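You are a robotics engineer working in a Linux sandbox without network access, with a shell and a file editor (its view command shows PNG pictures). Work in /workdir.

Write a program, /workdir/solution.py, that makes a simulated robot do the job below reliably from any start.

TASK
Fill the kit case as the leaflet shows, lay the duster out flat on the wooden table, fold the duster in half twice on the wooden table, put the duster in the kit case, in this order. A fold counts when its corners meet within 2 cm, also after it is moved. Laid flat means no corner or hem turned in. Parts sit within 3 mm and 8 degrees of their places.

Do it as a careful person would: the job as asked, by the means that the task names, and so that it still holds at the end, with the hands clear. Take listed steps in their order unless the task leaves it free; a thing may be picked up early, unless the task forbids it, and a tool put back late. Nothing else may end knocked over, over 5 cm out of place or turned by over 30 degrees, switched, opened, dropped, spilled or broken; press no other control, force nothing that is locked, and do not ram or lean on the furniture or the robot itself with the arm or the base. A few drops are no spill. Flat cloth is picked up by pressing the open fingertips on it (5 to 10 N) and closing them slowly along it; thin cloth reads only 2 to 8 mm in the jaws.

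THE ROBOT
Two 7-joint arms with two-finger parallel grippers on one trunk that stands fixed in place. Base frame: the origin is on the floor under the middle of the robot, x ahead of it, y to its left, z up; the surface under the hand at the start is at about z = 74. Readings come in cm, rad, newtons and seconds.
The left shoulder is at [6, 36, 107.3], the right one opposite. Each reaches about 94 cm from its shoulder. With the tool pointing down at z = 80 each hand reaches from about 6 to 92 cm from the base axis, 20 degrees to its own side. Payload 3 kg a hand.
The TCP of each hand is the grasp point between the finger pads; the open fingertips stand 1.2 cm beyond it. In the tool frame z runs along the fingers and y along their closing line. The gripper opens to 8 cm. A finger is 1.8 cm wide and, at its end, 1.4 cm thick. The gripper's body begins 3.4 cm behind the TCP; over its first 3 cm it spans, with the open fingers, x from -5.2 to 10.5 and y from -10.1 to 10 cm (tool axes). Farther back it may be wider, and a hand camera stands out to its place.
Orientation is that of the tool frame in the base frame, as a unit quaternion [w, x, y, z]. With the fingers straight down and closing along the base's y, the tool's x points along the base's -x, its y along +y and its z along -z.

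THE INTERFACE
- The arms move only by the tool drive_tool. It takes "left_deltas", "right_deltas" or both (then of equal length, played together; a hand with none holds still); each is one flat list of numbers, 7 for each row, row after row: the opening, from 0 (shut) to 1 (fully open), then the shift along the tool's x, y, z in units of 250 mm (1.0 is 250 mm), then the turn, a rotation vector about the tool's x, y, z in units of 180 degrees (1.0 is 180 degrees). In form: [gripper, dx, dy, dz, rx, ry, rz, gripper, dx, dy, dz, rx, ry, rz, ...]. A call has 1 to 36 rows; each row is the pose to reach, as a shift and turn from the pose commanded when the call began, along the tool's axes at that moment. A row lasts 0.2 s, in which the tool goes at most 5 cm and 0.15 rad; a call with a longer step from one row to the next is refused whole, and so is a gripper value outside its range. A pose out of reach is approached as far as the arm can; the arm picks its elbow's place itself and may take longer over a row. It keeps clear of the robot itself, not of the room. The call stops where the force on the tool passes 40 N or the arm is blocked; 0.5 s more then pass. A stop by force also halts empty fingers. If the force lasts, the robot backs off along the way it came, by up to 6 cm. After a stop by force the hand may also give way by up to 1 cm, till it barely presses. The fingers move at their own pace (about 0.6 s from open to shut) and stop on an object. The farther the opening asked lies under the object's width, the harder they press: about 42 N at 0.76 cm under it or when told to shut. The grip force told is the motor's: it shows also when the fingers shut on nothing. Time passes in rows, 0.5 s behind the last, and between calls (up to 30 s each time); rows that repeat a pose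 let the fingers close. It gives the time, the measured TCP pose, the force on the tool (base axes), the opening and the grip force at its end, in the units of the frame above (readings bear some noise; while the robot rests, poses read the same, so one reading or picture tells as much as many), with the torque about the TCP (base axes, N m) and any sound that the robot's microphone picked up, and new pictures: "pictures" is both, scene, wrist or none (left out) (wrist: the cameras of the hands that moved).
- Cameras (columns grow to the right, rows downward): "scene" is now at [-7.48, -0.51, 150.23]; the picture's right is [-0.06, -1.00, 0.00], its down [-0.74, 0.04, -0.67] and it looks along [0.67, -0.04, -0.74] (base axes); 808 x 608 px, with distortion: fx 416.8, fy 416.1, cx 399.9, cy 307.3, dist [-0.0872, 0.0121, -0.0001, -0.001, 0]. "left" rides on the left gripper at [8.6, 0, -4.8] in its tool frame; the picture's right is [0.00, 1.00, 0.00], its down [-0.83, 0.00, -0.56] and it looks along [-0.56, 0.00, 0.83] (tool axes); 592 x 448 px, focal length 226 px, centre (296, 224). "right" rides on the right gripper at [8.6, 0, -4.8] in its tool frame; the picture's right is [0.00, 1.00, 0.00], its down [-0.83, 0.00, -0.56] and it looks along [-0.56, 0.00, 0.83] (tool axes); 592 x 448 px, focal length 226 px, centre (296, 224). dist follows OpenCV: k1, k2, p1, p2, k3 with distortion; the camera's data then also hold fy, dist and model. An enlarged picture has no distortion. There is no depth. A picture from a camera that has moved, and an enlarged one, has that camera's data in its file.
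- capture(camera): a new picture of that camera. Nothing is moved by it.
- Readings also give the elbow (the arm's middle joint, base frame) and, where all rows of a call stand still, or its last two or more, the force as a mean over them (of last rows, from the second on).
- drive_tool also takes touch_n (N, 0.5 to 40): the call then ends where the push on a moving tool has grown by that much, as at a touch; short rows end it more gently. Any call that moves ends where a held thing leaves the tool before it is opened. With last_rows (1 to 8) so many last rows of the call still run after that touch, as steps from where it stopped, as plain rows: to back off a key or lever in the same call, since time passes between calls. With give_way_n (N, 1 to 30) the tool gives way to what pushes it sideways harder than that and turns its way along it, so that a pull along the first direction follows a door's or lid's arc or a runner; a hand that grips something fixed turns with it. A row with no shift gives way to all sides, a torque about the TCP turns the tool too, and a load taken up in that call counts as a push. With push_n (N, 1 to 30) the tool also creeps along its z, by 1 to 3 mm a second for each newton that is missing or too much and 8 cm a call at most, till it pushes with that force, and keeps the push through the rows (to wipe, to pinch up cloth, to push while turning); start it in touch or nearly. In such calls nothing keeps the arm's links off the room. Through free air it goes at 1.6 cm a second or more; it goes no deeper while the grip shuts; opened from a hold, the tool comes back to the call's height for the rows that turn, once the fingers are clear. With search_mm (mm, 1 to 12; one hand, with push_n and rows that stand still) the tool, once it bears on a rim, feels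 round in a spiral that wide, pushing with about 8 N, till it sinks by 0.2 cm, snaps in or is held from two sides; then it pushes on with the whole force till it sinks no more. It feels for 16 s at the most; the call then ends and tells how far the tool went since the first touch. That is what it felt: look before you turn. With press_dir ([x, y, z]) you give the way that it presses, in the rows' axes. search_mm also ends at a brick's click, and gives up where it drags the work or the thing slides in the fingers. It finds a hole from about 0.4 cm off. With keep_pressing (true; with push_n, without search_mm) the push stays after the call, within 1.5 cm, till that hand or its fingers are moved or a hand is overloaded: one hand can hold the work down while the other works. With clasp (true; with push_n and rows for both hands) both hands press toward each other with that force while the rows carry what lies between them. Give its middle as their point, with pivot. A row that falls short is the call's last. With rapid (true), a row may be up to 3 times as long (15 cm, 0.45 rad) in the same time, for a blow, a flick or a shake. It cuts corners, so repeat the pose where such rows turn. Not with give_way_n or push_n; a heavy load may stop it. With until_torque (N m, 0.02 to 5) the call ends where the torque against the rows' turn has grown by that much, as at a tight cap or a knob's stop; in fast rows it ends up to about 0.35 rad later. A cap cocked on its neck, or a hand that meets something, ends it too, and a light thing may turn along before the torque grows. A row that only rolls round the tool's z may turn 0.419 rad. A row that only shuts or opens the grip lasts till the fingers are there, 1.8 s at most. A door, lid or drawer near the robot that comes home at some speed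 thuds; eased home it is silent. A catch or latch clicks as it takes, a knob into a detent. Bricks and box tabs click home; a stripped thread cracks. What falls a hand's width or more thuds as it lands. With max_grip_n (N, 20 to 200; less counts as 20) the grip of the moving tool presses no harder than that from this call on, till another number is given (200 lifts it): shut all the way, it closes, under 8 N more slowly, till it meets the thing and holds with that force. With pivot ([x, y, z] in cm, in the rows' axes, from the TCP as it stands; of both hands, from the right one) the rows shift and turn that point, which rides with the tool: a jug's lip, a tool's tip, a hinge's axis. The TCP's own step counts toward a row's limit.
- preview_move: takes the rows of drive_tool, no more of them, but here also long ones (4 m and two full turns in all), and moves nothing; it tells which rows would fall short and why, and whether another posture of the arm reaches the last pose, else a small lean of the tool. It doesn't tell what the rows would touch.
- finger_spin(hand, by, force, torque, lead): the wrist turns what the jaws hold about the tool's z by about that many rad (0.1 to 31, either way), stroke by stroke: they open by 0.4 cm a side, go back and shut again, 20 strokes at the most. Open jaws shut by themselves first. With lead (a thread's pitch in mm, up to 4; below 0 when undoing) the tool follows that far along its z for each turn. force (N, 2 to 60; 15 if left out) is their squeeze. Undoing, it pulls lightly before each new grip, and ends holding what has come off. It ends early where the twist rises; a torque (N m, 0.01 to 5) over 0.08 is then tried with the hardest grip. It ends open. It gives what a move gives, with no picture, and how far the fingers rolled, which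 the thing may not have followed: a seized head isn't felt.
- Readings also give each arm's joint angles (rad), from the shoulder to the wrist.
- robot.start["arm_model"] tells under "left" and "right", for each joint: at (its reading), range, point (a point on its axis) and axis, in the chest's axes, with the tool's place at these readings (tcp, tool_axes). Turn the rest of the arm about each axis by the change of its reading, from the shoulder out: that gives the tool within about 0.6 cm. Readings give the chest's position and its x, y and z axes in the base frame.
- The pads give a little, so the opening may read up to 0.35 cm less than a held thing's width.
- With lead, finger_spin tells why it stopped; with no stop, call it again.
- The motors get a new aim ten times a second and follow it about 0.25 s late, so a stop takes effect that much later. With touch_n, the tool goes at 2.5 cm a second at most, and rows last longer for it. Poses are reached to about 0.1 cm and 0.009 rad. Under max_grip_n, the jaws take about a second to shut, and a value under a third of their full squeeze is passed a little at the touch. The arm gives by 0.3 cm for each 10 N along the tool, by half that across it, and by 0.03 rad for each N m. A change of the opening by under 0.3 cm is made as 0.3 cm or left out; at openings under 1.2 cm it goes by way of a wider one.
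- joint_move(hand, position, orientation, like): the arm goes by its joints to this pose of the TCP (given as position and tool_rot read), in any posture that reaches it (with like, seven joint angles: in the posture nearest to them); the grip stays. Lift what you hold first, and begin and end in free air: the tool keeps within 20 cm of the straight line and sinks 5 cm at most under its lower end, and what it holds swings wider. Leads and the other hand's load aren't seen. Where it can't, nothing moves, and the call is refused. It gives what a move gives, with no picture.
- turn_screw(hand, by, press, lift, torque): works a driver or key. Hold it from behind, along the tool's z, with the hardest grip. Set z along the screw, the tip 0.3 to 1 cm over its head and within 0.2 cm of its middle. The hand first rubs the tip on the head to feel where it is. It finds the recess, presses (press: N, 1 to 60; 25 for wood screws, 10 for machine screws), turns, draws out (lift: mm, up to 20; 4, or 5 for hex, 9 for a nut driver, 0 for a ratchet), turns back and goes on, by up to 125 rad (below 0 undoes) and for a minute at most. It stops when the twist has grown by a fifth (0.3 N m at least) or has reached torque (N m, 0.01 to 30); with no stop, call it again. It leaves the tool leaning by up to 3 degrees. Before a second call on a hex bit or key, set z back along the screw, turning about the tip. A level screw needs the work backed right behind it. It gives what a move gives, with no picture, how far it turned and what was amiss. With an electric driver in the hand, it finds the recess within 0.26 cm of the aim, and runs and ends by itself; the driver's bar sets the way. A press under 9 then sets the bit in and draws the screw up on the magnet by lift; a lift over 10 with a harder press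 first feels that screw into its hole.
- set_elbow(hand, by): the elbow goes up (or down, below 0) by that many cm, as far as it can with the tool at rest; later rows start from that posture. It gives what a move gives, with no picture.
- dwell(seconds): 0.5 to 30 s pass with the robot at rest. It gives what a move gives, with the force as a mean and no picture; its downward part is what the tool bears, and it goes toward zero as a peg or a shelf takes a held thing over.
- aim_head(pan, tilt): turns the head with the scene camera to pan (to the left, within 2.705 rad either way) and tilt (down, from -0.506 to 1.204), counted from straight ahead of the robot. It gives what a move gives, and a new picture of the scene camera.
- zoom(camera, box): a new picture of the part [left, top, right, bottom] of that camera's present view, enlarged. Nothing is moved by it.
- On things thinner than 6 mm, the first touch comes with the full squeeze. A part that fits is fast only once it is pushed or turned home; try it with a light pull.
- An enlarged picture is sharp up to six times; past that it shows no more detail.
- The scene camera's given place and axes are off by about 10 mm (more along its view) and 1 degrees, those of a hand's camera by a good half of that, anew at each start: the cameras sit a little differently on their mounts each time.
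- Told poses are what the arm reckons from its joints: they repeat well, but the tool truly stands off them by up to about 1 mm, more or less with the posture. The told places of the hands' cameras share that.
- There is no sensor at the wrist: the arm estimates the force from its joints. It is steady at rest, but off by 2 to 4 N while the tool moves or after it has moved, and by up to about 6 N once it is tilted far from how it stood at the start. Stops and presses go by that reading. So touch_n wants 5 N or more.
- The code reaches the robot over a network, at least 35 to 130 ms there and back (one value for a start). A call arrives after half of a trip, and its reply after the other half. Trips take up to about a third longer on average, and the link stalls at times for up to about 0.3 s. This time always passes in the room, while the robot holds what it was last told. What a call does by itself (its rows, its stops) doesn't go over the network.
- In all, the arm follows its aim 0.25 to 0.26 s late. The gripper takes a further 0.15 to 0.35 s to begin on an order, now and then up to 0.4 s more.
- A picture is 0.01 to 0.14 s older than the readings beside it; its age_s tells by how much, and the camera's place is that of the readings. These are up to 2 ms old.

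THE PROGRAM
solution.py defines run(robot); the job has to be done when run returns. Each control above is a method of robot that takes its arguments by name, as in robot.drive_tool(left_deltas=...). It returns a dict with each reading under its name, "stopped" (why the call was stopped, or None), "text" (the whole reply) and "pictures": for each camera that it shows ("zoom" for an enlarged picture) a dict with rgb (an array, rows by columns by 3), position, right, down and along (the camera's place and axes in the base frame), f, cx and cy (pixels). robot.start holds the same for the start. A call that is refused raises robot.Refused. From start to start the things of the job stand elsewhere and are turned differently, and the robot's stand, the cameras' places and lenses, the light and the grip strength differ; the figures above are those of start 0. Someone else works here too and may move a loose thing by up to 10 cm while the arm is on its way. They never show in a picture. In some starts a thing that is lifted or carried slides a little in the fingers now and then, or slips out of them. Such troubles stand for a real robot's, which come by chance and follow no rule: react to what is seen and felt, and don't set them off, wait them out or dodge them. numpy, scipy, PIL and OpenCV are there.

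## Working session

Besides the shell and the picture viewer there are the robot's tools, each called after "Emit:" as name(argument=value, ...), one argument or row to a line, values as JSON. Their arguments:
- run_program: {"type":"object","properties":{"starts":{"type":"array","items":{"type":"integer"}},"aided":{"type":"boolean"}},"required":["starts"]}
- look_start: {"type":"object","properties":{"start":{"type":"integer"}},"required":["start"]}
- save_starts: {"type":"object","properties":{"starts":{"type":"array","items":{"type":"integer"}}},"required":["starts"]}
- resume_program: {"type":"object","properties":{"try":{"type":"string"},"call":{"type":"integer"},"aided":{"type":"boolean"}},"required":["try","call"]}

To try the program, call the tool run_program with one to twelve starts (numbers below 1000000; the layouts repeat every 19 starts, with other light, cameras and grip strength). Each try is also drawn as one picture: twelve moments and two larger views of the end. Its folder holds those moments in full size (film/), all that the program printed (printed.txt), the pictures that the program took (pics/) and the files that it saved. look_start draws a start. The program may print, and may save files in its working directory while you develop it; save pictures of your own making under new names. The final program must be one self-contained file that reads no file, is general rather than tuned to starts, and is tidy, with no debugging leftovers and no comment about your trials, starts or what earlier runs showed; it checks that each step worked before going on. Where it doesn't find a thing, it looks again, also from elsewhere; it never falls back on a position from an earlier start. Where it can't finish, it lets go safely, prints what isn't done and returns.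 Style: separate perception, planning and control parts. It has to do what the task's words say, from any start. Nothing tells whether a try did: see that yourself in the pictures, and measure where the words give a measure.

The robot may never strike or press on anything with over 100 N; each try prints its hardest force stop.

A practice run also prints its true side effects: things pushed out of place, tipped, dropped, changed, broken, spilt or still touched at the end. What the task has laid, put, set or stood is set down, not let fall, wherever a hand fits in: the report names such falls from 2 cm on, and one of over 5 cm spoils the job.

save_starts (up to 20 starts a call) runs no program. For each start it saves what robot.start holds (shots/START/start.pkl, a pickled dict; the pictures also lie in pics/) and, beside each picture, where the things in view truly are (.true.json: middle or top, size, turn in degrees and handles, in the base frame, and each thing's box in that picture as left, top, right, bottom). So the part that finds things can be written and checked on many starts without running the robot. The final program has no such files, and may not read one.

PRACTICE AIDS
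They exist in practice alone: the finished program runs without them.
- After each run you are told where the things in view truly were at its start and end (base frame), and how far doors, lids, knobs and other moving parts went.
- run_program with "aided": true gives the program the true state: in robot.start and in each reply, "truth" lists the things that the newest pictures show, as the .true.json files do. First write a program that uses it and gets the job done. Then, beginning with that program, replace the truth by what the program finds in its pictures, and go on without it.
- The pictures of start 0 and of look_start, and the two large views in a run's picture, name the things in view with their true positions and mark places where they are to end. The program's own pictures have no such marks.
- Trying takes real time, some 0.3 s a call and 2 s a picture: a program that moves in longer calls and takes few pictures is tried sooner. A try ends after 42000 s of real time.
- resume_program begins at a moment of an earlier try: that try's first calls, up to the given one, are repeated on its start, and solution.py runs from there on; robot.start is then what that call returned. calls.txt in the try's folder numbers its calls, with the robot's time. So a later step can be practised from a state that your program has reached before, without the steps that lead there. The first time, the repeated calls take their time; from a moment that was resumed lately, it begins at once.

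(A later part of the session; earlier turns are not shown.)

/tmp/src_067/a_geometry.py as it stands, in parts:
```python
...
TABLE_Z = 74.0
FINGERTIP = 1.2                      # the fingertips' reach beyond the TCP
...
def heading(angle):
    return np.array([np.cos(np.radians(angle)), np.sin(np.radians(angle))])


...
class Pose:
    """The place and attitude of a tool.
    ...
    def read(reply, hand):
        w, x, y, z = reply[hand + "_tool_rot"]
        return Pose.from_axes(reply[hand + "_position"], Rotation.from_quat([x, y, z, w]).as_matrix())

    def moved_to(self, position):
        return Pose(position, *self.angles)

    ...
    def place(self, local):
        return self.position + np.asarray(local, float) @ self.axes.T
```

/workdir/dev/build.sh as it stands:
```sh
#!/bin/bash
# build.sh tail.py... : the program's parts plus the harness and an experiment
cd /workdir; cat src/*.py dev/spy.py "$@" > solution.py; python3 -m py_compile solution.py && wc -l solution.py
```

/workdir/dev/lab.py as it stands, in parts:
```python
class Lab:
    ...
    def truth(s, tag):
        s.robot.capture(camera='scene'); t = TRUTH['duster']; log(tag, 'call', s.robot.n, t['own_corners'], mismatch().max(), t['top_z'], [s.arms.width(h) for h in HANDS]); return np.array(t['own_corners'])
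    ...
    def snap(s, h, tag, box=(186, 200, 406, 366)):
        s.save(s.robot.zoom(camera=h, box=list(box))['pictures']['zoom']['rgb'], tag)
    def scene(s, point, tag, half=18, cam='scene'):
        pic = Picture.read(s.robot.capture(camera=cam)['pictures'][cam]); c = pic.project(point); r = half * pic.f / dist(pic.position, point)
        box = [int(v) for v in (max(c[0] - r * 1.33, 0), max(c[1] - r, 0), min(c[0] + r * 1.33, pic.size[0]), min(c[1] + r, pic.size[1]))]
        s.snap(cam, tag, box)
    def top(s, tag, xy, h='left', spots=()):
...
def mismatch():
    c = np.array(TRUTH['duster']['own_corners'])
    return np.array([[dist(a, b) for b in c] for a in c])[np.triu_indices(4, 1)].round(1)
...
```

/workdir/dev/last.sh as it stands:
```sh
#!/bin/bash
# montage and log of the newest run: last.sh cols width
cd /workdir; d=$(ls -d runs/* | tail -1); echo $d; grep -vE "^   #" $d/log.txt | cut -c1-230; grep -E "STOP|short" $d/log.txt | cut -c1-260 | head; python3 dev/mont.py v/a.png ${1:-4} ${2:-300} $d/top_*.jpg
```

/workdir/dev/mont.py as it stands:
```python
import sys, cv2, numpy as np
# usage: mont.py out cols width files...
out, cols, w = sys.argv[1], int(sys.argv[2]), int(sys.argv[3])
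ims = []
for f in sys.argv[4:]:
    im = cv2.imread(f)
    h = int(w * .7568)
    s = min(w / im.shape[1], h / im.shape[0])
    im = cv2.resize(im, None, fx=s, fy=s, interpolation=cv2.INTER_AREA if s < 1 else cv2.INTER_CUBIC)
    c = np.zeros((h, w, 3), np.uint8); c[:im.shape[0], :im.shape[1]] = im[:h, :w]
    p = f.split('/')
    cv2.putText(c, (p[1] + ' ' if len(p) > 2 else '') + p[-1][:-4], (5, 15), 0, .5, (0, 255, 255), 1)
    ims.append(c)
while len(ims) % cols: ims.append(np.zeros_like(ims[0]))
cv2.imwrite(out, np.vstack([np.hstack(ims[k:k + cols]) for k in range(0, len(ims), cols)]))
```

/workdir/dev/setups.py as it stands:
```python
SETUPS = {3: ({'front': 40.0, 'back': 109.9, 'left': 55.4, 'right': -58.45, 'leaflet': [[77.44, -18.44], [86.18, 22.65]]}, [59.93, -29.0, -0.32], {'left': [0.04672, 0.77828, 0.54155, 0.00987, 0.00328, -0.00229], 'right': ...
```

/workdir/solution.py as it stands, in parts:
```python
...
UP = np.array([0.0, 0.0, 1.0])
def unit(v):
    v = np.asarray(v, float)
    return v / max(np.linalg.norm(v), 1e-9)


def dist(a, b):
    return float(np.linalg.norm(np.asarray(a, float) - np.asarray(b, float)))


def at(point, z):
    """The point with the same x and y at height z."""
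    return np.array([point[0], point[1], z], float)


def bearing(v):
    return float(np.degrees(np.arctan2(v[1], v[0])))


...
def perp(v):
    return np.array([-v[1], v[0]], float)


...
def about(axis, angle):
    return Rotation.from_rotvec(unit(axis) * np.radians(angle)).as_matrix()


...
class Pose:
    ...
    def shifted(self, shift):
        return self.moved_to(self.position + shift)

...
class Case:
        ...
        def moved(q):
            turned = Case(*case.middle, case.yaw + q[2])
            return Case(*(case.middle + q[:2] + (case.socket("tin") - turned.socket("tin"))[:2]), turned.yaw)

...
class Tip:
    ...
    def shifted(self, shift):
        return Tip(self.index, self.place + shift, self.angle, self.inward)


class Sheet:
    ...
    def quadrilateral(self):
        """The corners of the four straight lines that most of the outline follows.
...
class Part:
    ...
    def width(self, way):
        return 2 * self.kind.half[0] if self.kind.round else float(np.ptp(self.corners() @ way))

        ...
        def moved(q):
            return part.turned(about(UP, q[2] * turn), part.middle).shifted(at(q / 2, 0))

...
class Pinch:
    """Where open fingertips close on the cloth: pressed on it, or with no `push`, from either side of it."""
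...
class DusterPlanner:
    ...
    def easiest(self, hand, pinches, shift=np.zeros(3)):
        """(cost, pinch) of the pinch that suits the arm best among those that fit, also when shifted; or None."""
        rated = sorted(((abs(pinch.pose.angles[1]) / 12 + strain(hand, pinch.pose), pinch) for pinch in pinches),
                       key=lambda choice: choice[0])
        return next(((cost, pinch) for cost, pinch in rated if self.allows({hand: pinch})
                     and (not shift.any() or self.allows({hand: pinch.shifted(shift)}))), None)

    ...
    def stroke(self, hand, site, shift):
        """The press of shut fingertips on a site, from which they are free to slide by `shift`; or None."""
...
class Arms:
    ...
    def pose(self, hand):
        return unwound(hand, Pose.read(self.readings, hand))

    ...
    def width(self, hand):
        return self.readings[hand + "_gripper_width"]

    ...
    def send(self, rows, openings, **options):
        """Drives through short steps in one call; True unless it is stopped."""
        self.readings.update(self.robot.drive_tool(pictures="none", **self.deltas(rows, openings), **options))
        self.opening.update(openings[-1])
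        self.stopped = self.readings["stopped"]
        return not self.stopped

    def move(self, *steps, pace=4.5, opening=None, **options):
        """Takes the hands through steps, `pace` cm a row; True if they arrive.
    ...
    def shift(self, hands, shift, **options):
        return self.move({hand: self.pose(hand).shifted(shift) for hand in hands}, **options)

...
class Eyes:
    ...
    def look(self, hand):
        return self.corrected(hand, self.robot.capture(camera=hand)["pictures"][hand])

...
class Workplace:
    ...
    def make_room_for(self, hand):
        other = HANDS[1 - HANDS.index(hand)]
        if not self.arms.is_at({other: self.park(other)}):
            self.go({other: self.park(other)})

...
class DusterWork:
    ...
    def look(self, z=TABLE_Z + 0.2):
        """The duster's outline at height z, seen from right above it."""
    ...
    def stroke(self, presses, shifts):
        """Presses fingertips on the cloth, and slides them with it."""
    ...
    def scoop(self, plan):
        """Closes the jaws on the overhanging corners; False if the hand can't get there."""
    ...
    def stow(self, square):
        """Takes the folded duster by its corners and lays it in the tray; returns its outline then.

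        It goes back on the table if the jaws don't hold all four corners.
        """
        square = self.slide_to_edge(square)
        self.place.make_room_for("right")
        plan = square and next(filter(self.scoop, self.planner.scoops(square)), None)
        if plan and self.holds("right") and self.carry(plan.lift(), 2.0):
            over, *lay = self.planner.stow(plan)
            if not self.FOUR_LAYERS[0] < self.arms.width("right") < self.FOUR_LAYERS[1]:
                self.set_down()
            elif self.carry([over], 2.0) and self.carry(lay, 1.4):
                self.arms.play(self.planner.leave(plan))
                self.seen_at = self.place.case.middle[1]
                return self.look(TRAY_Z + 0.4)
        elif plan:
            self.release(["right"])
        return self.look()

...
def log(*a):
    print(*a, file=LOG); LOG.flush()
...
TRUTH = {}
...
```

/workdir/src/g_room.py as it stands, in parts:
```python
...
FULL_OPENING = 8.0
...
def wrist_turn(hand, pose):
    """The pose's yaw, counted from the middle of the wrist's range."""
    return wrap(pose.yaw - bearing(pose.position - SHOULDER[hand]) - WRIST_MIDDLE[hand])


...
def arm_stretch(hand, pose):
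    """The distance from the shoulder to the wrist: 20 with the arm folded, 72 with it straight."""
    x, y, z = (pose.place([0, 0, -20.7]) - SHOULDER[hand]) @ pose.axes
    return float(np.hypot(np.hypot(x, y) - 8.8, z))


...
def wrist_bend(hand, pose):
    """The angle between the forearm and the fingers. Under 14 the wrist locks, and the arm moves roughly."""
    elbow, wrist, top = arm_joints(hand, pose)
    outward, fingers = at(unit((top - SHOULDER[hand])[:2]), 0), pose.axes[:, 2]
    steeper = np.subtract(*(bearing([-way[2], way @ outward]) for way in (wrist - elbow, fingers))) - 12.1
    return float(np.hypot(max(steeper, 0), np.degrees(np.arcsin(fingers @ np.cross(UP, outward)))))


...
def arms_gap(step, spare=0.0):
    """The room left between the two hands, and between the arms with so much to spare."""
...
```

```bash
cd /workdir && cat src/a_geometry.py src/g_room.py
```

```text
"""Fill the cleaning kit, lay the duster flat, fold it twice and put it in the case.

Lengths are in cm, angles in degrees, and places in the robot's base frame.
The file has four parts: geometry, perception, planning and control.
"""
import contextlib
import copy
import itertools

import cv2
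import numpy as np
from scipy import ndimage, optimize, spatial
from scipy.spatial.transform import Rotation

# =====================================================================================
# Geometry
# =====================================================================================

TABLE_Z = 74.0
FINGERTIP = 1.2                      # the fingertips' reach beyond the TCP
HANDS = ("left", "right")
SIDE = {"left": 1.0, "right": -1.0}
UP = np.array([0.0, 0.0, 1.0])


def unit(v):
    v = np.asarray(v, float)
    return v / max(np.linalg.norm(v), 1e-9)


def dist(a, b):
    return float(np.linalg.norm(np.asarray(a, float) - np.asarray(b, float)))


def at(point, z):
    """The point with the same x and y at height z."""
    return np.array([point[0], point[1], z], float)


def bearing(v):
    return float(np.degrees(np.arctan2(v[1], v[0])))


def heading(angle):
    return np.array([np.cos(np.radians(angle)), np.sin(np.radians(angle))])


def perp(v):
    return np.array([-v[1], v[0]], float)


def wrap(angle, period=360.0):
    return (angle + period / 2) % period - period / 2


def about(axis, angle):
    return Rotation.from_rotvec(unit(axis) * np.radians(angle)).as_matrix()


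def turn_between(a, b):
    return Rotation.from_matrix(a.T @ b).as_rotvec()


def continued(before, turn):
    """The rotation vector `turn`, told the long way round if that goes on from `before`."""
    return min(turn, turn - 2 * np.pi * unit(turn), key=lambda other: dist(other, before))


class Pose:
    """The place and attitude of a tool.

    With no pitch and roll the fingers point down and the hand's camera looks toward the
    bearing `yaw`; the fingers close across that bearing. A positive pitch leans the hand
    away from its camera's side, and roll leans it along its closing line.
    """
    DOWN = np.diag([-1.0, 1.0, -1.0])

    def __init__(self, position, yaw=0.0, pitch=0.0, roll=0.0):
        self.position = np.array(position, float)
        self.angles = np.array([yaw, pitch, roll], float)
        self.yaw = float(yaw)
        self.axes = Rotation.from_euler("ZYX", self.angles, degrees=True).as_matrix() @ self.DOWN

    @staticmethod
    def from_axes(position, axes):
        return Pose(position, *Rotation.from_matrix(axes @ Pose.DOWN).as_euler("ZYX", degrees=True))

    @staticmethod
    def read(reply, hand):
        w, x, y, z = reply[hand + "_tool_rot"]
        return Pose.from_axes(reply[hand + "_position"], Rotation.from_quat([x, y, z, w]).as_matrix())

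    def moved_to(self, position):
        return Pose(position, *self.angles)

    def shifted(self, shift):
        return self.moved_to(self.position + shift)

    def raised_to(self, z):
        return self.moved_to(at(self.position, z))

    def turned(self, axis, angle):
        return Pose.from_axes(self.position, about(axis, angle) @ self.axes)

    def toward(self, other, share):
        return Pose(self.position + (other.position - self.position) * share,
                    *(self.angles + (other.angles - self.angles) * share))

    def place(self, local):
        return self.position + np.asarray(local, float) @ self.axes.T


# =====================================================================================
# Planning
# =====================================================================================
# A step is a dict that gives a pose for one hand or for both.

SHOULDER = {hand: np.array([6.0, 36.0 * SIDE[hand], 107.3]) for hand in HANDS}
WRIST_MIDDLE = {"left": -50.0, "right": 45.0}    # the middle of each wrist's range of yaw
FULL_OPENING = 8.0
SILL_DEPTH, SILL_HEIGHTS = 2.8, (99.4, 103.6)


def cheapest(choices):
    """The things of (cost, thing) pairs, the cheapest first."""
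    return [thing for _, thing in sorted(choices, key=lambda choice: choice[0])]


def box_points(low, high, spacing=1.2):
    """Points all over the faces of a box."""
    ticks = [np.linspace(a, b, int(np.ceil((b - a) / spacing)) + 1) for a, b in zip(low, high)]
    points = np.stack(np.meshgrid(*ticks), -1).reshape(-1, 3)
    return points[np.any((points == low) | (points == high), axis=1)]


HAND_BODY = np.vstack([
    box_points((-2.3, -10.2, -5.0), (2.3, 10.2, -3.4)),
    box_points((-3.2, -10.2, -10.2), (3.2, 10.2, -5.0)),
    box_points((-2.6, -10.2, -15.0), (2.6, 10.2, -10.2), 2.4),
    box_points((-5.2, -2.0, -8.6), (-2.0, 2.0, -4.4)),
    box_points((3.0, -1.7, -7.6), (11.0, 1.7, -3.4)),
    [[5 * np.cos(a), 5 * np.sin(a), z] for a in np.arange(0, 6.2, 0.4) for z in range(-26, -10, 3)]])
FINGER = np.vstack([box_points((-0.9, 0.0, -1.0), (0.9, 1.4, FINGERTIP), 0.5),
                    box_points((-1.05, 0.6, -3.4), (1.05, 2.5, -1.0), 0.6)])


def finger_points(opening):
    finger = FINGER + [0, opening / 2, 0]
    return np.vstack([finger, finger * [1, -1, 1]])


def resting(pose, opening, z):
    """The pose, raised or lowered so that the fingers reach down to z."""
    return pose.shifted(UP * (z - pose.place(finger_points(opening))[:, 2].min()))


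def wrist_turn(hand, pose):
    """The pose's yaw, counted from the middle of the wrist's range."""
    return wrap(pose.yaw - bearing(pose.position - SHOULDER[hand]) - WRIST_MIDDLE[hand])


def unwound(hand, pose):
    """The same pose, its yaw told as the wrist reaches it."""
    middle = bearing(pose.position - SHOULDER[hand]) + WRIST_MIDDLE[hand]
    return Pose(pose.position, middle + wrist_turn(hand, pose), *pose.angles[1:])


def arm_stretch(hand, pose):
    """The distance from the shoulder to the wrist: 20 with the arm folded, 72 with it straight."""
    x, y, z = (pose.place([0, 0, -20.7]) - SHOULDER[hand]) @ pose.axes
    return float(np.hypot(np.hypot(x, y) - 8.8, z))


def arm_joints(hand, pose):
    """The places of the elbow when it is up, of the wrist, and of the top of the hand."""
    shoulder, top = SHOULDER[hand], pose.place([0, 0, -20.7])
    inward = (shoulder - top) @ pose.axes
    wrist = top + pose.axes[:, :2] @ unit(inward[:2]) * 8.8
    way, length = unit(wrist - shoulder), min(dist(wrist, shoulder), 71.9)
    along = (32.7 ** 2 - 39.3 ** 2 + length ** 2) / (2 * length)
    elbow = shoulder + way * along + unit(UP - way * way[2]) * np.sqrt(max(32.7 ** 2 - along ** 2, 0))
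    return elbow, wrist, top


def wrist_bend(hand, pose):
    """The angle between the forearm and the fingers. Under 14 the wrist locks, and the arm moves roughly."""
    elbow, wrist, top = arm_joints(hand, pose)
    outward, fingers = at(unit((top - SHOULDER[hand])[:2]), 0), pose.axes[:, 2]
    steeper = np.subtract(*(bearing([-way[2], way @ outward]) for way in (wrist - elbow, fingers))) - 12.1
    return float(np.hypot(max(steeper, 0), np.degrees(np.arcsin(fingers @ np.cross(UP, outward)))))


def strain(hand, pose):
    """How awkward a pose is for the arm: 0 when it is easy, a few when it is barely possible."""
    return ((wrist_turn(hand, pose) / 140) ** 4 + max(arm_stretch(hand, pose) - 66, 0) / 3
            + max(19 - wrist_bend(hand, pose), 0) / 6)


def reaches(hand, pose):
    return 23 < arm_stretch(hand, pose) < 70.5 and abs(wrist_turn(hand, pose)) < 152


def pulled_into_reach(hand, pose):
    """The pose, shifted toward the shoulder as far as the arm needs."""
    back = at(unit((SHOULDER[hand] - pose.position)[:2]), 0)
    while arm_stretch(hand, pose) > 69 and dist(pose.position[:2], SHOULDER[hand][:2]) > 40:
        pose = pose.shifted(back)
    return pose


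def leaned_into_reach(hand, pose):
    """The pose, leaning toward the shoulder or away from it as little as the arm needs."""
    axis, rated = np.cross(UP, SHOULDER[hand] - pose.position), []
    for lean in sorted(range(-36, 37, 2), key=abs):
        leaned = pose.turned(axis, lean)
        beyond = max(abs(arm_stretch(hand, leaned) - 46.75) - 22.25, 0)
        if not beyond and wrist_bend(hand, leaned) > 15 and lean < 12:
            return leaned
        rated.append((beyond, leaned))
    return cheapest(rated)[0]


def interpolated(start, steps, length, turn):
    """Steps from `start` on that are at most `length` cm and `turn` degrees apart."""
    fine = []
    for step in steps:
        legs = {hand: (unwound(hand, start[hand]), unwound(hand, step.get(hand, start[hand])))
                for hand in start}
        count = 1 + int(max(max(dist(a.position, b.position) / length,
                                (0.3 * np.abs(a.angles - b.angles).sum()
                                 + 0.7 * dist(a.angles, b.angles)) / turn) for a, b in legs.values()))
        fine += [{hand: a.toward(b, (k + 1) / count) for hand, (a, b) in legs.items()}
                 for k in range(count)]
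        start = fine[-1]
    return fine


class Solid:
    """A convex obstacle, given by points on its faces and their outward normals."""

    def __init__(self, faces):
        self.normals = np.array([unit(normal) for _, normal in faces])
        self.offsets = np.array([point @ unit(normal) for point, normal in faces])

    @staticmethod
    def box(middle, half, axes):
        return Solid([(middle + sign * axes[:, k] * half[k], sign * axes[:, k])
                      for k in range(3) for sign in (-1, 1)])

    def distance(self, points):
        return float((points @ self.normals.T - self.offsets).max(1).min())


class Post:
    """An upright cylinder as an obstacle."""

    def __init__(self, place, radius, top):
        self.place, self.radius, self.top = np.array(place[:2], float), radius, top

    def distance(self, points):
        out = np.linalg.norm(points[:, :2] - self.place, axis=1) - self.radius
        return float(np.maximum(out, points[:, 2] - self.top).min())


def fixtures(table):
    """The leaflet, and the wall with its window sill that runs along the table's right edge."""
    right, left = (at(end, TABLE_Z) for end in table.leaflet)
    along = unit(left - right)
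    back = np.cross(along, UP)
    face = -back * np.cos(np.radians(LEAFLET_LEAN)) + UP * np.sin(np.radians(LEAFLET_LEAN))
    leaflet = Solid([(right, face), (right, -along), (left, along),
                     (right + back * LEAFLET_DEPTH, back), (right + UP * LEAFLET_HEIGHT, UP)])
    wall = Solid([(np.array([0, table.right, 0]), [0, 1, 0])])
    sill = Solid([(np.array([0, table.right + SILL_DEPTH, 0]), [0, 1, 0]),
                  (UP * SILL_HEIGHTS[0], -UP), (UP * SILL_HEIGHTS[1], UP)])
    return [leaflet, wall, sill]


def case_solids(case):
    """The case's three free walls and its rack."""
    (x, y), rim = CASE_HALF - 0.2, RIM_Z - TABLE_Z
    boxes = [((-x, 0), (0.3, y, rim)), ((0, y), (x, 0.3, rim)), ((0, -y), (x, 0.3, rim)),
             ((RACK_LOW + RACK_HIGH) / 2, (*(RACK_HIGH - RACK_LOW) / 2 + 0.4, RACK_Z - TABLE_Z))]
    return [Solid.box(case.place(middle, TABLE_Z), half, about(UP, case.yaw)) for middle, half in boxes]


def clearance(obstacles, pose, opening):
    """How near a hand comes to the obstacles, or its body to the table."""
    body = pose.place(HAND_BODY)
    points = np.vstack([body, pose.place(finger_points(opening))])
    return min([body[:, 2].min() - TABLE_Z] + [obstacle.distance(points) for obstacle in obstacles])


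def arm_line(hand, pose):
    """Points along the forearm and the wrist."""
    elbow, wrist, top = arm_joints(hand, pose)
    return np.vstack([np.linspace(elbow, wrist, 12), np.linspace(wrist, top, 3),
                      pose.place([[0, 0, z] for z in (-25, -15)])])


def arms_gap(step, spare=0.0):
    """The room left between the two hands, and between the arms with so much to spare."""
    lines = [arm_line(hand, step[hand]) for hand in HANDS]
    left, right = (step[hand].place(HAND_BODY[::3]) for hand in HANDS)
    return float(min(spatial.distance.cdist(*lines).min() - 13 - spare,
                     spatial.distance.cdist(left, right).min() - 0.5,
                     spatial.distance.cdist(left, lines[1]).min() - 7 - spare,
                     spatial.distance.cdist(right, lines[0]).min() - 7 - spare))


def is_free(obstacles, step, opening=0.0):
    """Whether the hands reach a step, clear of the room and of each other."""
    return (all(reaches(hand, pose) and clearance(obstacles, pose, opening) > 0.5
                for hand, pose in step.items()) and (len(step) < 2 or arms_gap(step) > 1.0))
```

```bash
cd /workdir && cp -r src /tmp/src_068 && head -12 dev/t_plans.py && cat > dev/cl.py <<'EOF'
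class Scoop2:
    OVERHANG, ROLL = 2.7, 38
    def __init__(self, hand, front, y, way):
        self.hand, self.side = hand, -np.sign(way)
        self.attitude = Pose((0, 0, 0), way + 90 * self.side, 0, -self.ROLL * self.side)
        self.corner = np.array([front - 0.35 - 0.9 * abs(heading(way)[1]), y, TABLE_Z])
    def step(self, under, up, opening=FULL_OPENING):
        fingertip = self.attitude.place([0, self.side * opening / 2, FINGERTIP])
        return {self.hand: self.attitude.moved_to(self.corner + [0, -self.side * under, up] - fingertip)}
    def way_in(self):
        return [self.step(*place) for place in ((-3, 6), (-3, -3), (1.7, -3), (2.0, -1.2), (2.9, 0.6))]
    def closing(self):
        return [(self.step(2.9, 0.6 + (FULL_OPENING - opening) * 0.15, max(opening, 0.6)), opening)
                for opening in (*np.linspace(FULL_OPENING, 0.6, 9)[1:], 0.0)]
def tip_pose(point, yaw, pitch, roll):
    return Pose(point - Pose((0, 0, 0), yaw, pitch, roll).place([0, 0, FINGERTIP]), yaw, pitch, roll)
EOF
cat > dev/t_cl.py <<'EOF'
import glob
for f in sorted(glob.glob('/workdir/src/*.py')): exec(open(f).read())
exec(open('/workdir/dev/cl.py').read())
np.set_printoptions(precision=1, suppress=True, linewidth=200)
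for near, far, way in (('right', 'left', 1), ('left', 'right', 1), ('left', 'right', -1), ('right', 'left', -1)):
  print('near', near, 'carry', '+y' if way > 0 else '-y')
  for F in (25, 30, 35, 45):
    for yc in (2, 9):
        y0, y1 = yc - way * 16.5, yc + way * 16.5
        s = Scoop2(near, F, y0, 58 * way); a = s.closing()[-1][0][near]
        out = []
        for fy in (180, 0):
            b0 = Pose((F + 12, y0 + way * -1, 75.4), fy)
            mid = {near: Pose((F + 2, yc, 86), 0, 0, 0), far: Pose((F + 15, yc, 86), fy)}
            end = {near: tip_pose(np.array([F + 4.6, y1 - way * 3, 75.6]), 25 * way, 0, -25 * way), far: tip_pose(np.array([F + 18, y1 - way * 5, 75.6]), fy, 0, (20 if fy else -20) * way)}
            out.append([round(arms_gap(st)) for st in ({near: a, far: b0}, mid, end)])
            if fy: info = [(round(arm_stretch(h, p)), round(wrist_bend(h, p)), round(wrist_turn(h, p))) for h, p in ((near, s.way_in()[1][near]), (near, a), (near, mid[near]), (near, end[near]), (far, b0), (far, end[far]))]
        print(' ', F, yc, 'gaps', out, info)
EOF
python3 dev/t_cl.py
```

```text
exec(open('dev/t_tipfit.py').read().split("if __name__=='__main__'")[0])
import collections; cnt=collections.Counter(); T0=time.time(); worst=0
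for s in list(sheets())[-400::int(sys.argv[1])]:
    if not(300<s.area<1060) or s.tag=='drag' or s.case is None: continue
    T=Table.__new__(Table); vars(T).update(s.tab); W=DusterWork.__new__(DusterWork); W.planner=P=DusterPlanner(T,Case(*s.case)); W.trailing={'toward':1,'away':-1}.get(s.tag,0); W.side={'away':0}.get(s.tag)
    t0=time.time(); out=[]
    for tips in W.likely_hems(s,1.2)[:3]:
        st=P.fetches(s,tips)
        if st is None: out.append(('no',side_of(*tips))); continue
        p=P.spread(s,*[t.shifted(k[2][:2]) if k else t for t,k in zip(tips,st)],True,0.0)
        out.append((side_of(*tips),[k and (k[0][0],round(np.linalg.norm(k[2]))) for k in st],p and len(p.takes()),p and round(Pair(p.held).turn))); break
    print(s.f[5:].replace('_start','_').replace('look','').replace('.pkl',''),round(T.front),s.tag,round(s.area),out,round(time.time()-t0,1))
near right carry +y
  25 2 gaps [[2, -4, -5], [0, -4, -5]] [(22, 12, -124), (22, 5, -131), (35, 25, -106), (55, 54, -86), (53, 27, -71), (33, 18, -99)]
  25 9 gaps [[1, -5, -4], [0, -5, -4]] [(26, 3, -132), (25, 2, -137), (41, 29, -110), (62, 63, -88), (47, 20, -75), (31, 20, -108)]
  30 2 gaps [[1, -4, -5], [0, -4, -5]] [(24, 17, -117), (23, 11, -124), (37, 26, -101), (57, 55, -81), (55, 30, -75), (38, 19, -102)]
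  30 9 gaps [[1, -5, -5], [0, -5, -5]] [(28, 9, -126), (27, 4, -131), (43, 31, -105), (64, 65, -84), (50, 24, -79), (36, 20, -110)]
  35 2 gaps [[1, -5, -6], [0, -5, -6]] [(26, 20, -112), (25, 16, -118), (40, 29, -96), (59, 57, -77), (58, 34, -79), (42, 21, -105)]
  35 9 gaps [[0, -6, -5], [0, -6, -5]] [(30, 13, -120), (29, 9, -125), (46, 33, -100), (65, 67, -80), (53, 28, -83), (41, 22, -112)]
  45 2 gaps [[0, -6, -7], [0, -6, -7]] [(33, 24, -105), (32, 21, -110), (47, 34, -88), (64, 62, -70), (65, 44, -85), (52, 28, -109)]
  45 9 gaps [[-1, -7, -6], [-1, -7, -6]] [(36, 18, -112), (35, 15, -116), (52, 38, -93), (70, 75, -74), (60, 37, -89), (50, 29, -115)]
near left carry +y
  25 2 gaps [[0, -3, 1], [0, -3, 0]] [(57, 66, 88), (53, 64, 88), (31, 23, 108), (21, 13, 116), (30, 2, 102), (60, 58, 82)]
  25 9 gaps [[1, -3, 2], [0, -3, 0]] [(50, 58, 85), (46, 57, 85), (25, 21, 102), (18, 19, 104), (35, 7, 93), (66, 67, 78)]
  30 2 gaps [[0, -4, 1], [0, -4, 0]] [(58, 66, 83), (54, 64, 83), (34, 25, 103), (24, 15, 110), (34, 7, 105), (63, 61, 85)]
  30 9 gaps [[0, -3, 1], [0, -3, 0]] [(52, 58, 79), (47, 56, 79), (29, 22, 96), (22, 20, 100), (38, 11, 98), (69, 72, 81)]
  35 2 gaps [[0, -4, 1], [0, -4, 0]] [(60, 67, 78), (55, 64, 78), (37, 26, 98), (28, 17, 106), (39, 12, 108), (66, 66, 88)]
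  35 9 gaps [[0, -4, 1], [0, -4, 0]] [(53, 59, 75), (49, 57, 74), (32, 24, 91), (26, 20, 96), (42, 15, 101), (71, 82, 85)]
  45 2 gaps [[-1, -5, -1], [-1, -5, -1]] [(63, 69, 71), (59, 66, 70), (44, 32, 90), (36, 18, 100), (48, 21, 113), (73, 84, 94)]
  45 9 gaps [[-1, -5, 0], [-1, -5, 0]] [(57, 60, 67), (53, 58, 65), (40, 29, 83), (34, 21, 92), (50, 25, 107), (78, 85, 90)]
near left carry -y
  25 2 gaps [[2, -3, -5], [0, -3, -5]] [(20, 20, 123), (20, 11, 131), (31, 23, 108), (52, 50, 89), (56, 31, 74), (35, 18, 100)]
  25 9 gaps [[2, -3, -4], [0, -3, -4]] [(17, 34, 108), (16, 27, 118), (25, 21, 102), (45, 43, 85), (62, 40, 71), (39, 16, 93)]
  30 2 gaps [[1, -4, -5], [0, -4, -5]] [(22, 23, 116), (21, 17, 123), (34, 25, 103), (53, 51, 84), (58, 35, 78), (39, 18, 103)]
  30 9 gaps [[1, -3, -5], [0, -3, -5]] [(19, 33, 104), (18, 28, 112), (29, 22, 96), (47, 44, 80), (64, 44, 75), (43, 17, 97)]
  35 2 gaps [[1, -4, -6], [0, -4, -6]] [(25, 25, 112), (23, 20, 118), (37, 26, 98), (56, 52, 80), (61, 39, 81), (44, 20, 106)]
  35 9 gaps [[1, -4, -6], [0, -4, -6]] [(23, 33, 100), (21, 29, 107), (32, 24, 91), (50, 45, 76), (67, 49, 78), (47, 20, 100)]
  45 2 gaps [[0, -5, -7], [0, -5, -7]] [(31, 27, 105), (30, 24, 110), (44, 32, 90), (61, 57, 73), (68, 50, 88), (53, 28, 110)]
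  45 9 gaps [[0, -5, -8], [0, -5, -8]] [(30, 32, 96), (28, 30, 101), (40, 29, 83), (55, 49, 68), (73, 66, 84), (55, 28, 105)]
near right carry -y
  25 2 gaps [[0, -4, 0], [0, -4, 0]] [(61, 71, -84), (57, 68, -84), (35, 25, -106), (23, 11, -116), (29, 0, -102), (57, 53, -79)]
  25 9 gaps [[-1, -5, 0], [-1, -5, 0]] [(68, 83, -86), (64, 78, -86), (41, 29, -110), (27, 6, -123), (26, 0, -113), (51, 46, -84)]
  30 2 gaps [[0, -4, 0], [0, -4, 0]] [(62, 72, -79), (58, 68, -80), (37, 26, -101), (26, 13, -110), (33, 5, -105), (60, 56, -82)]
  30 9 gaps [[-1, -5, 0], [-1, -5, 0]] [(69, 84, -82), (65, 78, -82), (43, 31, -105), (30, 9, -118), (31, 2, -115), (55, 49, -87)]
  35 2 gaps [[0, -5, 0], [0, -5, 0]] [(63, 72, -75), (59, 69, -75), (40, 29, -96), (29, 15, -106), (37, 10, -108), (63, 60, -86)]
  35 9 gaps [[-1, -6, -1], [-1, -6, -1]] [(70, 86, -78), (66, 79, -78), (46, 33, -100), (33, 11, -113), (35, 8, -117), (58, 52, -90)]
  45 2 gaps [[-1, -6, -1], [-1, -6, -1]] [(67, 76, -68), (63, 71, -67), (47, 34, -88), (37, 17, -99), (46, 20, -112), (70, 73, -91)]
  45 9 gaps [[-1, -7, -1], [-1, -7, -1]] [(73, 93, -71), (69, 83, -70), (52, 38, -93), (40, 14, -106), (45, 18, -119), (65, 62, -96)]
```

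```bash
cd /workdir && cat > dev/t_cl.py <<'EOF'
import glob
for f in sorted(glob.glob('/workdir/src/*.py')): exec(open(f).read())
exec(open('/workdir/dev/cl.py').read())
np.set_printoptions(precision=1, suppress=True, linewidth=200)
for near, far, way in (('right', 'left', 1), ('left', 'right', 1)):
  print('near', near, 'carry', '+y' if way > 0 else '-y')
  for F in (25, 30, 35, 45):
    for yc in (-2, 2, 9):
        y0, y1 = yc - way * 16.5, yc + way * 16.5
        s = Scoop2(near, F, y0, 58 * way); a = s.closing()[-1][0][near]
        fy = 180
        b0 = Pose((F + 12, y0 + way * -1, 75.4), fy, -16)
        mid = {near: Pose((F + 2, yc, 86), 0, -20, 0), far: Pose((F + 15, yc, 86), fy, -16)}
        end = {near: tip_pose(np.array([F + 4.6, y1 - way * 3, 75.6]), 25 * way, -10, -25 * way), far: tip_pose(np.array([F + 18, y1 - way * 5, 75.6]), fy, -14, 10 * way)}
        out = [round(arms_gap(st)) for st in ({near: a, far: b0}, mid, end)]
        info = [(round(arm_stretch(h, p)), round(wrist_bend(h, p)), round(wrist_turn(h, p))) for h, p in ((near, s.way_in()[1][near]), (near, a), (near, mid[near]), (near, end[near]), (far, b0), (far, end[far]))]
        print(' ', F, yc, 'gaps', out, info)
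EOF
python3 dev/t_cl.py; python3 - <<'EOF'
exec(open('/workdir/dev/setups.py').read())
for k,v in SETUPS.items(): print(k, v[0], v[1])
EOF
```

```text
near right carry +y
  25 -2 gaps [5, 5, 4] [(20, 20, -118), (20, 11, -126), (28, 21, -103), (49, 45, -84), (59, 47, -69), (40, 28, -95)]
  25 2 gaps [5, 5, 4] [(22, 12, -124), (22, 5, -131), (32, 22, -106), (53, 49, -86), (56, 43, -71), (39, 27, -99)]
  25 9 gaps [5, 5, 4] [(26, 3, -132), (25, 2, -137), (38, 26, -110), (60, 57, -88), (50, 38, -75), (36, 27, -108)]
  30 -2 gaps [5, 5, 3] [(22, 23, -111), (21, 17, -118), (30, 19, -98), (51, 45, -79), (62, 51, -73), (45, 32, -98)]
  30 2 gaps [5, 5, 3] [(24, 17, -117), (23, 11, -124), (34, 21, -101), (55, 49, -81), (59, 48, -75), (43, 32, -102)]
  30 9 gaps [5, 4, 3] [(28, 9, -126), (27, 4, -131), (40, 25, -105), (61, 57, -84), (53, 42, -79), (41, 31, -110)]
  35 -2 gaps [5, 5, 2] [(25, 25, -107), (23, 20, -113), (33, 18, -93), (53, 45, -75), (65, 57, -76), (49, 37, -101)]
  35 2 gaps [5, 4, 2] [(26, 20, -112), (25, 16, -118), (36, 20, -96), (57, 49, -77), (62, 53, -79), (48, 37, -105)]
  35 9 gaps [4, 3, 2] [(30, 13, -120), (29, 9, -125), (42, 24, -100), (63, 58, -81), (57, 47, -83), (46, 36, -112)]
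  45 -2 gaps [4, 3, -1] [(31, 27, -100), (30, 24, -105), (40, 17, -85), (58, 47, -68), (71, 76, -83), (58, 48, -105)]
  45 2 gaps [4, 2, 0] [(33, 24, -105), (32, 21, -110), (43, 19, -88), (61, 52, -70), (69, 67, -85), (57, 47, -109)]
  45 9 gaps [4, 1, 0] [(36, 18, -112), (35, 15, -116), (48, 24, -93), (67, 62, -74), (64, 58, -89), (55, 47, -115)]
near left carry +y
  25 -2 gaps [4, 5, 6] [(61, 71, 89), (57, 68, 89), (32, 22, 111), (23, 1, 121), (33, 24, 107), (57, 53, 84)]
  25 2 gaps [5, 5, 6] [(57, 66, 88), (53, 64, 88), (28, 21, 108), (21, 2, 116), (35, 25, 102), (60, 57, 82)]
  25 9 gaps [5, 5, 6] [(50, 58, 85), (46, 57, 85), (22, 18, 102), (18, 10, 104), (39, 28, 93), (66, 65, 78)]
  30 -2 gaps [4, 5, 6] [(62, 72, 84), (58, 68, 85), (34, 21, 106), (26, 2, 116), (38, 28, 110), (60, 57, 88)]
  30 2 gaps [5, 5, 6] [(58, 66, 83), (54, 64, 83), (30, 19, 103), (24, 6, 110), (39, 29, 105), (63, 62, 85)]
  30 9 gaps [5, 5, 6] [(52, 58, 79), (47, 56, 79), (25, 16, 96), (21, 12, 100), (43, 32, 98), (69, 72, 82)]
  35 -2 gaps [4, 4, 6] [(63, 72, 80), (59, 69, 80), (36, 20, 101), (29, 5, 111), (42, 33, 113), (64, 63, 91)]
  35 2 gaps [4, 5, 6] [(60, 67, 78), (55, 64, 78), (33, 18, 98), (27, 8, 106), (44, 34, 108), (67, 68, 89)]
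  35 9 gaps [5, 5, 6] [(53, 59, 75), (49, 57, 74), (28, 15, 91), (25, 13, 97), (47, 37, 101), (72, 84, 85)]
  45 -2 gaps [3, 2, 4] [(67, 76, 73), (63, 71, 72), (43, 19, 93), (36, 8, 104), (51, 43, 117), (71, 82, 96)]
  45 2 gaps [3, 3, 4] [(63, 69, 71), (59, 66, 70), (40, 17, 90), (35, 11, 100), (53, 44, 113), (74, 86, 94)]
  45 9 gaps [2, 4, 5] [(57, 60, 67), (53, 58, 65), (35, 13, 83), (33, 15, 92), (55, 47, 107), (79, 87, 90)]
3 {'front': 40.0, 'back': 109.9, 'left': 55.4, 'right': -58.45, 'leaflet': [[77.44, -18.44], [86.18, 22.65]]} [59.93, -29.0, -0.32]
15 {'front': 25.0, 'back': 94.6, 'left': 50.6, 'right': -63.25, 'leaflet': [[68.89, -27.52], [62.32, 13.96]]} [44.99, -33.97, 0.36]
5 {'front': 30.1, 'back': 100.0, 'left': 35.6, 'right': -78.25, 'leaflet': [[79.61, -60.13], [66.64, -20.18]]} [49.99, -48.99, 0.41]
6 {'front': 40.0, 'back': 109.3, 'left': 55.4, 'right': -58.15, 'leaflet': [[82.15, -31.88], [83.25, 10.11]]} [60.0, -29.03, 0.14]
0 {'front': 34.9, 'back': 104.5, 'left': 50.6, 'right': -63.25, 'leaflet': [[76.5, -36.05], [78.7, 5.9]]} [54.91, -34.05, 0.32]
17 {'front': 25.0, 'back': 94.6, 'left': 40.7, 'right': -73.15, 'leaflet': [[65.92, -42.66], [72.49, -1.18]]} [45.01, -43.94, 0.02]
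```

```bash
cd /workdir && cat > dev/c25.py <<'EOF'
SETUP = SETUPS[3]
def experiment(lab, arms):
    work = lab.work; P = lab.planner; F = lab.place.table.front; near, far = 'left', 'right'
    c = lab.truth('START'); work.seen_at = c[:, 1].mean()
    def names(c):
        r = np.argsort(c[:, 1]); right, left = r[:2], r[2:]
        return [*left[np.argsort(c[left, 2])], *right[np.argsort(-c[right, 2])]]
    order = names(c)
    def rel(tag):
        c = lab.truth(tag)[order]; log('   REL', tag, c[0], (c - c[0])[1:].round(1).tolist(), mismatch().max()); return c
    rel('START')
    sheet = work.look(); q = sheet.quadrilateral(); log('Q', q.round(1).tolist())
    # swing the right end over the edge
    goal_left = max(F + 3.5, q[2, 0] - 3)
    u = unit(q[2] - q[3]); slant = np.degrees(np.arcsin((goal_left - (F - 2.7)) / dist(q[2], q[3]))); turn = (90 - slant) - bearing(u)
    R = about(UP, turn)[:2, :2]; moved = lambda p: np.array([goal_left, q[2, 1]]) + R @ (p - q[2]); v = -perp(u)
    sites = {'left': q[2] - u * 4 + v * 5.5, 'right': q[3] + u * 4 + v * 5.5}
    shifts = {h: at(moved(p) - p, 0) for h, p in sites.items()}
    presses = {h: P.easiest(h, (Pinch(p, 0, pitch, 3.0, 5.0) for pitch in (0, 8, 16)), shifts[h])[1] for h, p in sites.items()}
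    log('SLIDE', turn, shifts); work.stroke(presses, shifts); rel('SLID')
    sheet = work.look(); q = sheet.quadrilateral(); log('Q', q.round(1).tolist()); lab.top('slid', sheet.middle)
    u = unit(q[1] - q[0]); v = -perp(u); slant = bearing(u) - 90
    k = np.array(TRUTH['duster']['own_corners'])[order]; CL, CR = k[:2, :2].mean(0), k[2:, :2].mean(0); log('CL', CL, 'CR', CR, 'slant', slant, 'call', lab.robot.n)
    plan = Scoop2(near, F, CR[1] - 1.6 * np.tan(np.radians(-slant)), 58)
    lab.place.make_room_for(near); log('SCOOP', work.scoop(plan), arms.width(near)); rel('SCOOPED'); lab.snap(near, 'scooped', (60, 60, 532, 414))
    pinch = Pinch(q[0] + u * 2.2 - v * 1.55, 180 + slant, -16, 5.0, 9.0)
    log('FAR', work.pinch({far: pinch}), arms.width(far)); rel('PINCHED'); lab.snap(far, 'pinched', (60, 60, 532, 414))
    a0, b0 = arms.pose(near).place([0, 0, FINGERTIP]), arms.pose(far).place([0, 0, FINGERTIP])
    a1 = at(CL - u * 3.6 + v * 1.6, 75.7); b1 = at(q[1] - u * 5.0 - v * 1.9, 75.7)
    steps = []
    for s, up, roll in ((0.06, 3.5, 30), (0.2, 8, 20), (0.38, 11, 8), (0.55, 11, -4), (0.72, 7.5, -15), (0.88, 3, -22), (0.97, 0.6, -25), (1, 0, -25)):
        pitch = -20 * min(s / 0.2, 1, (1 - s) / 0.4)
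        steps.append({near: tip_pose(a0 + (a1 - a0) * s + UP * up, slant * min(s * 2, 1) - roll * 0.85, pitch, roll),
                      far: tip_pose(b0 + (b1 - b0) * s + UP * up, 180 + slant, -16 + 6 * s, -roll * 0.6 * (s > 0.5))})
    log('GAPS', [round(arms_gap(s)) for s in steps], [[round(wrist_bend(h, p)) for h, p in s.items()] for s in steps], [round(arm_stretch(far, s[far])) for s in steps])
    arms.move(*steps[:4], pace=1.6); rel('TOP'); lab.scene(at(sheet.middle, 78), 'top', 22); lab.snap(near, 'top', (0, 0, 592, 448))
    arms.move(*steps[4:], pace=1.4); rel('LAID'); lab.snap(near, 'laid', (60, 60, 532, 414)); lab.snap(far, 'laid', (60, 60, 532, 414))
    for h, length in ((far, 5.0), (near, 3.5)):
        now = arms.pose(h); shares = np.linspace(0, 1, 7)[1:]
        arms.send([{h: now.shifted(at(u * length * s, 0.9 * s))} for s in shares], [{h: 3.0 * s} for s in shares])
        arms.shift([h], at(u * 1.5, 5), pace=1.2); rel('OPEN ' + h); lab.snap(h, 'open', (60, 60, 532, 414))
    lab.top('end', (CL + q[1]) / 2 - u * 8, 'left', spots=[CL])
EOF
dev/build.sh dev/setups.py dev/cl.py dev/lab.py dev/c25.py && sed -i 's/if plan and self.holds("right")/if plan and self.holds("right")/' solution.py && grep -n "def scoop" -A 11 solution.py | head -30
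```

```text
2636 solution.py
1481:    def scoops(self, square):
1482-        """The plans to take the folded duster by its overhanging corners, the best first."""
1483-        return [Scoop(self.table.front, square.quadrilateral()[2, 1], way) for way in (-58, -64, -70)]
1484-
1485-    def in_tray(self, along, up, pitch, roll, opening=0.0):
1486-        """A step over the tray's diagonal, in which the hand keeps as much of its pitch as it has room for."""
1487-        place = self.case.place(TRAY_MIDDLE + heading(-45) * along, TRAY_Z + up)
1488-        poses = [leaned_into_reach("right", Pose(place, self.case.yaw + 45, less, roll))
1489-                 for less in np.linspace(pitch, 0, 8)]
1490-        return {"right": max(poses, key=lambda pose: min(clearance(self.obstacles, pose, opening), 0.6))}
1491-
1492-    def stow(self, scoop):
--
2436:    def scoop(self, plan):
2437-        """Closes the jaws on the overhanging corners; False if the hand can't get there."""
2438-        arms, (above, *way) = self.arms, plan.way_in()
2439-        if not (self.place.go(above, opening=FULL_OPENING) and arms.can_reach(way)):
2440-            return False
2441-        if arms.move(way[0], pace=0.5, touch_n=10) and arms.move(*way[1:], pace=0.7):
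2442-            arms.play(plan.closing())
2443-            return True
2444-        arms.move(way[0], above, pace=1.5)
2445-        return False
2446-
2447-    def stow(self, square):
```

Emit:
resume_program(
  try="054_start3",
  call=120,
  aided=true,
)

```text
start 3: the program ran to its end; ended at 286 s after 64 calls; force stops 0; side effects: none; picture: runs/069_start3/film.png
truly, at the start (base frame, cm): contact fluid bottle middle [63.5, -51.5, 78.3], turned -150.0 degrees; swab tube middle [58.4, -43.5, 78.3], turned -45.0 degrees; polish tin middle [91.9, -31.8, 76.8], turned -74.0 degrees; dust brush middle [57.1, -49.9, 77.8], turned -62.0 degrees; cleaning cartridge middle [48.5, -53.0, 77.3], turned 149.0 degrees; duster middle [61.0, 26.1, 76.1], its own corners [[58.7, 19.7, 74.1], [49.6, 27.2, 74.1], [65.3, 23.2, 79.4], [67.6, 18.2, 74.1]], 22% lying open; wooden table top [75.0, -1.5, 74.0], turned 90.0 degrees; kit case top [55.7, -29.0, 74.4], turned 90.0 degrees; kit case middle [60.0, -29.0, 76.0], turned -90.0 degrees
truly, at the end (base frame, cm): contact fluid bottle middle [63.5, -51.5, 78.3], turned -150.0 degrees; swab tube middle [58.4, -43.5, 78.3], turned -45.0 degrees; polish tin middle [91.9, -31.8, 76.8], turned -74.0 degrees; dust brush middle [57.1, -49.9, 77.8], turned -62.0 degrees; cleaning cartridge middle [48.5, -53.0, 77.3], turned 149.0 degrees; duster middle [50.9, 13.1, 74.5], its own corners [[45.9, 22.6, 74.3], [45.0, 22.8, 74.1], [44.1, 22.0, 74.9], [44.7, 21.9, 74.5]], 27% lying open; wooden table top [75.0, -1.5, 74.0], turned 90.0 degrees; kit case top [55.7, -29.0, 74.4], turned 90.0 degrees; kit case middle [60.0, -29.0, 76.0], turned -90.0 degrees
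```

```bash
cd /workdir && dev/last.sh 3 400
```

```text
runs/069_start3
START call 1 [[46.7, 22.8, 74.4], [45.7, 22.8, 74.4], [46.2, -11.0, 74.1], [47.0, -10.7, 74.3]] 33.8 75.3 [8.0, 8.0]
START call 2 [[46.7, 22.8, 74.4], [45.7, 22.8, 74.4], [46.2, -11.0, 74.1], [47.0, -10.7, 74.3]] 33.8 75.3 [8.0, 8.0]
   REL START [45.7 22.8 74.4] [[1.0, 0.0, 0.0], [1.3, -33.5, -0.1], [0.5, -33.8, -0.3]] 33.8
Q [[62.5, -10.8], [62.3, 22.9], [45.8, 22.6], [46.0, -10.8]]
SLIDE -11.011575399874616 {'left': array([-3.2 , -0.98,  0.  ]), 'right': array([-8.06, -0.54,  0.  ])}
SLID call 13 [[43.7, 22.3, 74.4], [42.8, 22.3, 74.4], [38.1, -10.6, 73.9], [38.9, -10.5, 74.2]] 33.4 75.4 [2.98, 2.98]
   REL SLID [42.8 22.3 74.4] [[0.9, 0.0, 0.0], [-3.9, -32.8, -0.2], [-4.7, -32.9, -0.5]] 33.4
Q [[54.4, -13.1], [59.5, 20.5], [43.4, 22.2], [38.1, -10.5]]
TOP slid [[43.7, 22.3, 74.4], [42.8, 22.3, 74.4], [38.1, -10.6, 73.9], [38.9, -10.5, 74.2]] [ 0.9 33.4 33.1 33.2 33.   0.9] 75.4
CL [43.25 22.3 ] CR [ 38.5  -10.55] slant -8.692927311604535 call 21
SCOOP True 0.23
SCOOPED call 30 [[43.7, 22.3, 74.4], [42.8, 22.3, 74.4], [39.4, -9.4, 77.5], [40.0, -9.5, 77.3]] 32.1 77.5 [0.23, 8.0]
   REL SCOOPED [42.8 22.3 74.4] [[0.9, 0.0, 0.0], [-2.8, -31.8, 2.9], [-3.4, -31.7, 3.1]] 32.1
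FAR True 0.48
PINCHED call 39 [[45.4, 21.0, 74.4], [44.4, 21.2, 74.4], [39.4, -9.4, 77.5], [40.0, -9.5, 77.3]] 31.2 77.5 [0.23, 0.48]
   REL PINCHED [44.4 21.2 74.4] [[1.0, -0.2, 0.0], [-4.4, -30.7, 2.9], [-5.0, -30.6, 3.1]] 31.2
GAPS [2, 4, 5, 6, 5, 4, 4, 3] [[51, 45], [36, 50], [23, 55], [9, 59], [4, 66], [16, 74], [21, 80], [22, 83]] [51, 53, 55, 59, 64, 68, 71, 72]
TOP call 42 [[45.4, 21.1, 74.4], [44.5, 21.2, 74.4], [42.5, 6.8, 89.2], [43.1, 6.7, 88.9]] 20.8 89.2 [0.23, 0.48]
   REL TOP [44.5 21.2 74.4] [[0.9, -0.1, 0.0], [-1.4, -14.5, 14.5], [-2.0, -14.4, 14.8]] 20.8
LAID call 47 [[45.8, 22.0, 75.0], [44.9, 22.3, 74.2], [45.3, 19.6, 77.5], [45.7, 19.6, 77.1]] 4.3 77.5 [0.24, 0.48]
   REL LAID [44.9 22.3 74.2] [[0.9, -0.3, 0.8], [0.8, -2.7, 2.9], [0.4, -2.7, 3.3]] 4.3
OPEN right call 52 [[45.7, 22.0, 75.0], [44.8, 22.3, 74.2], [45.3, 19.6, 77.6], [45.7, 19.6, 77.1]] 4.4 77.6 [0.24, 2.96]
   REL OPEN right [44.8 22.3 74.2] [[0.9, -0.3, 0.8], [0.9, -2.7, 2.9], [0.5, -2.7, 3.4]] 4.4
OPEN left call 56 [[45.9, 22.6, 74.3], [45.0, 22.8, 74.1], [44.1, 22.0, 74.9], [44.7, 21.9, 74.5]] 2.0 76.5 [3.01, 2.96]
   REL OPEN left [45.  22.8 74.1] [[0.9, -0.2, 0.2], [-0.3, -0.9, 0.4], [-0.9, -0.8, 0.8]] 2.0
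TOP end [[45.9, 22.6, 74.3], [45.0, 22.8, 74.1], [44.1, 22.0, 74.9], [44.7, 21.9, 74.5]] [0.9 2.  1.4 1.4 1.  0.7] 76.6
   #50 t=270.3 r6  r [57.15 16.87 76.99] a=[171 -10  15] F=[0 1 0] w=0.96 e=0  right hand out of reach, approached as far as the arm can: row 2 (row 2: the arm is stretched; short by 0.9 cm and 0.0 rad)
   #51 t=271.3 r5  r [57.12 17.12 78.22] a=[172 -10  15] F=[0 0 0] w=2.96 e=0  right hand out of reach, approached as far as the arm can: row 2 (row 2: the arm is stretched; short by 0.9 cm and 0.0 rad)
   #55 t=274.6 r5  l [44.82 23.43 81.02] a=[ 13   0 -25] F=[ 0 -1 -1] w=3.01 e=18  left hand out of reach, approached as far as the arm can: row 4 (row 4: the arm would meet the other arm; short by 0.7 cm and 0.0 rad)
```

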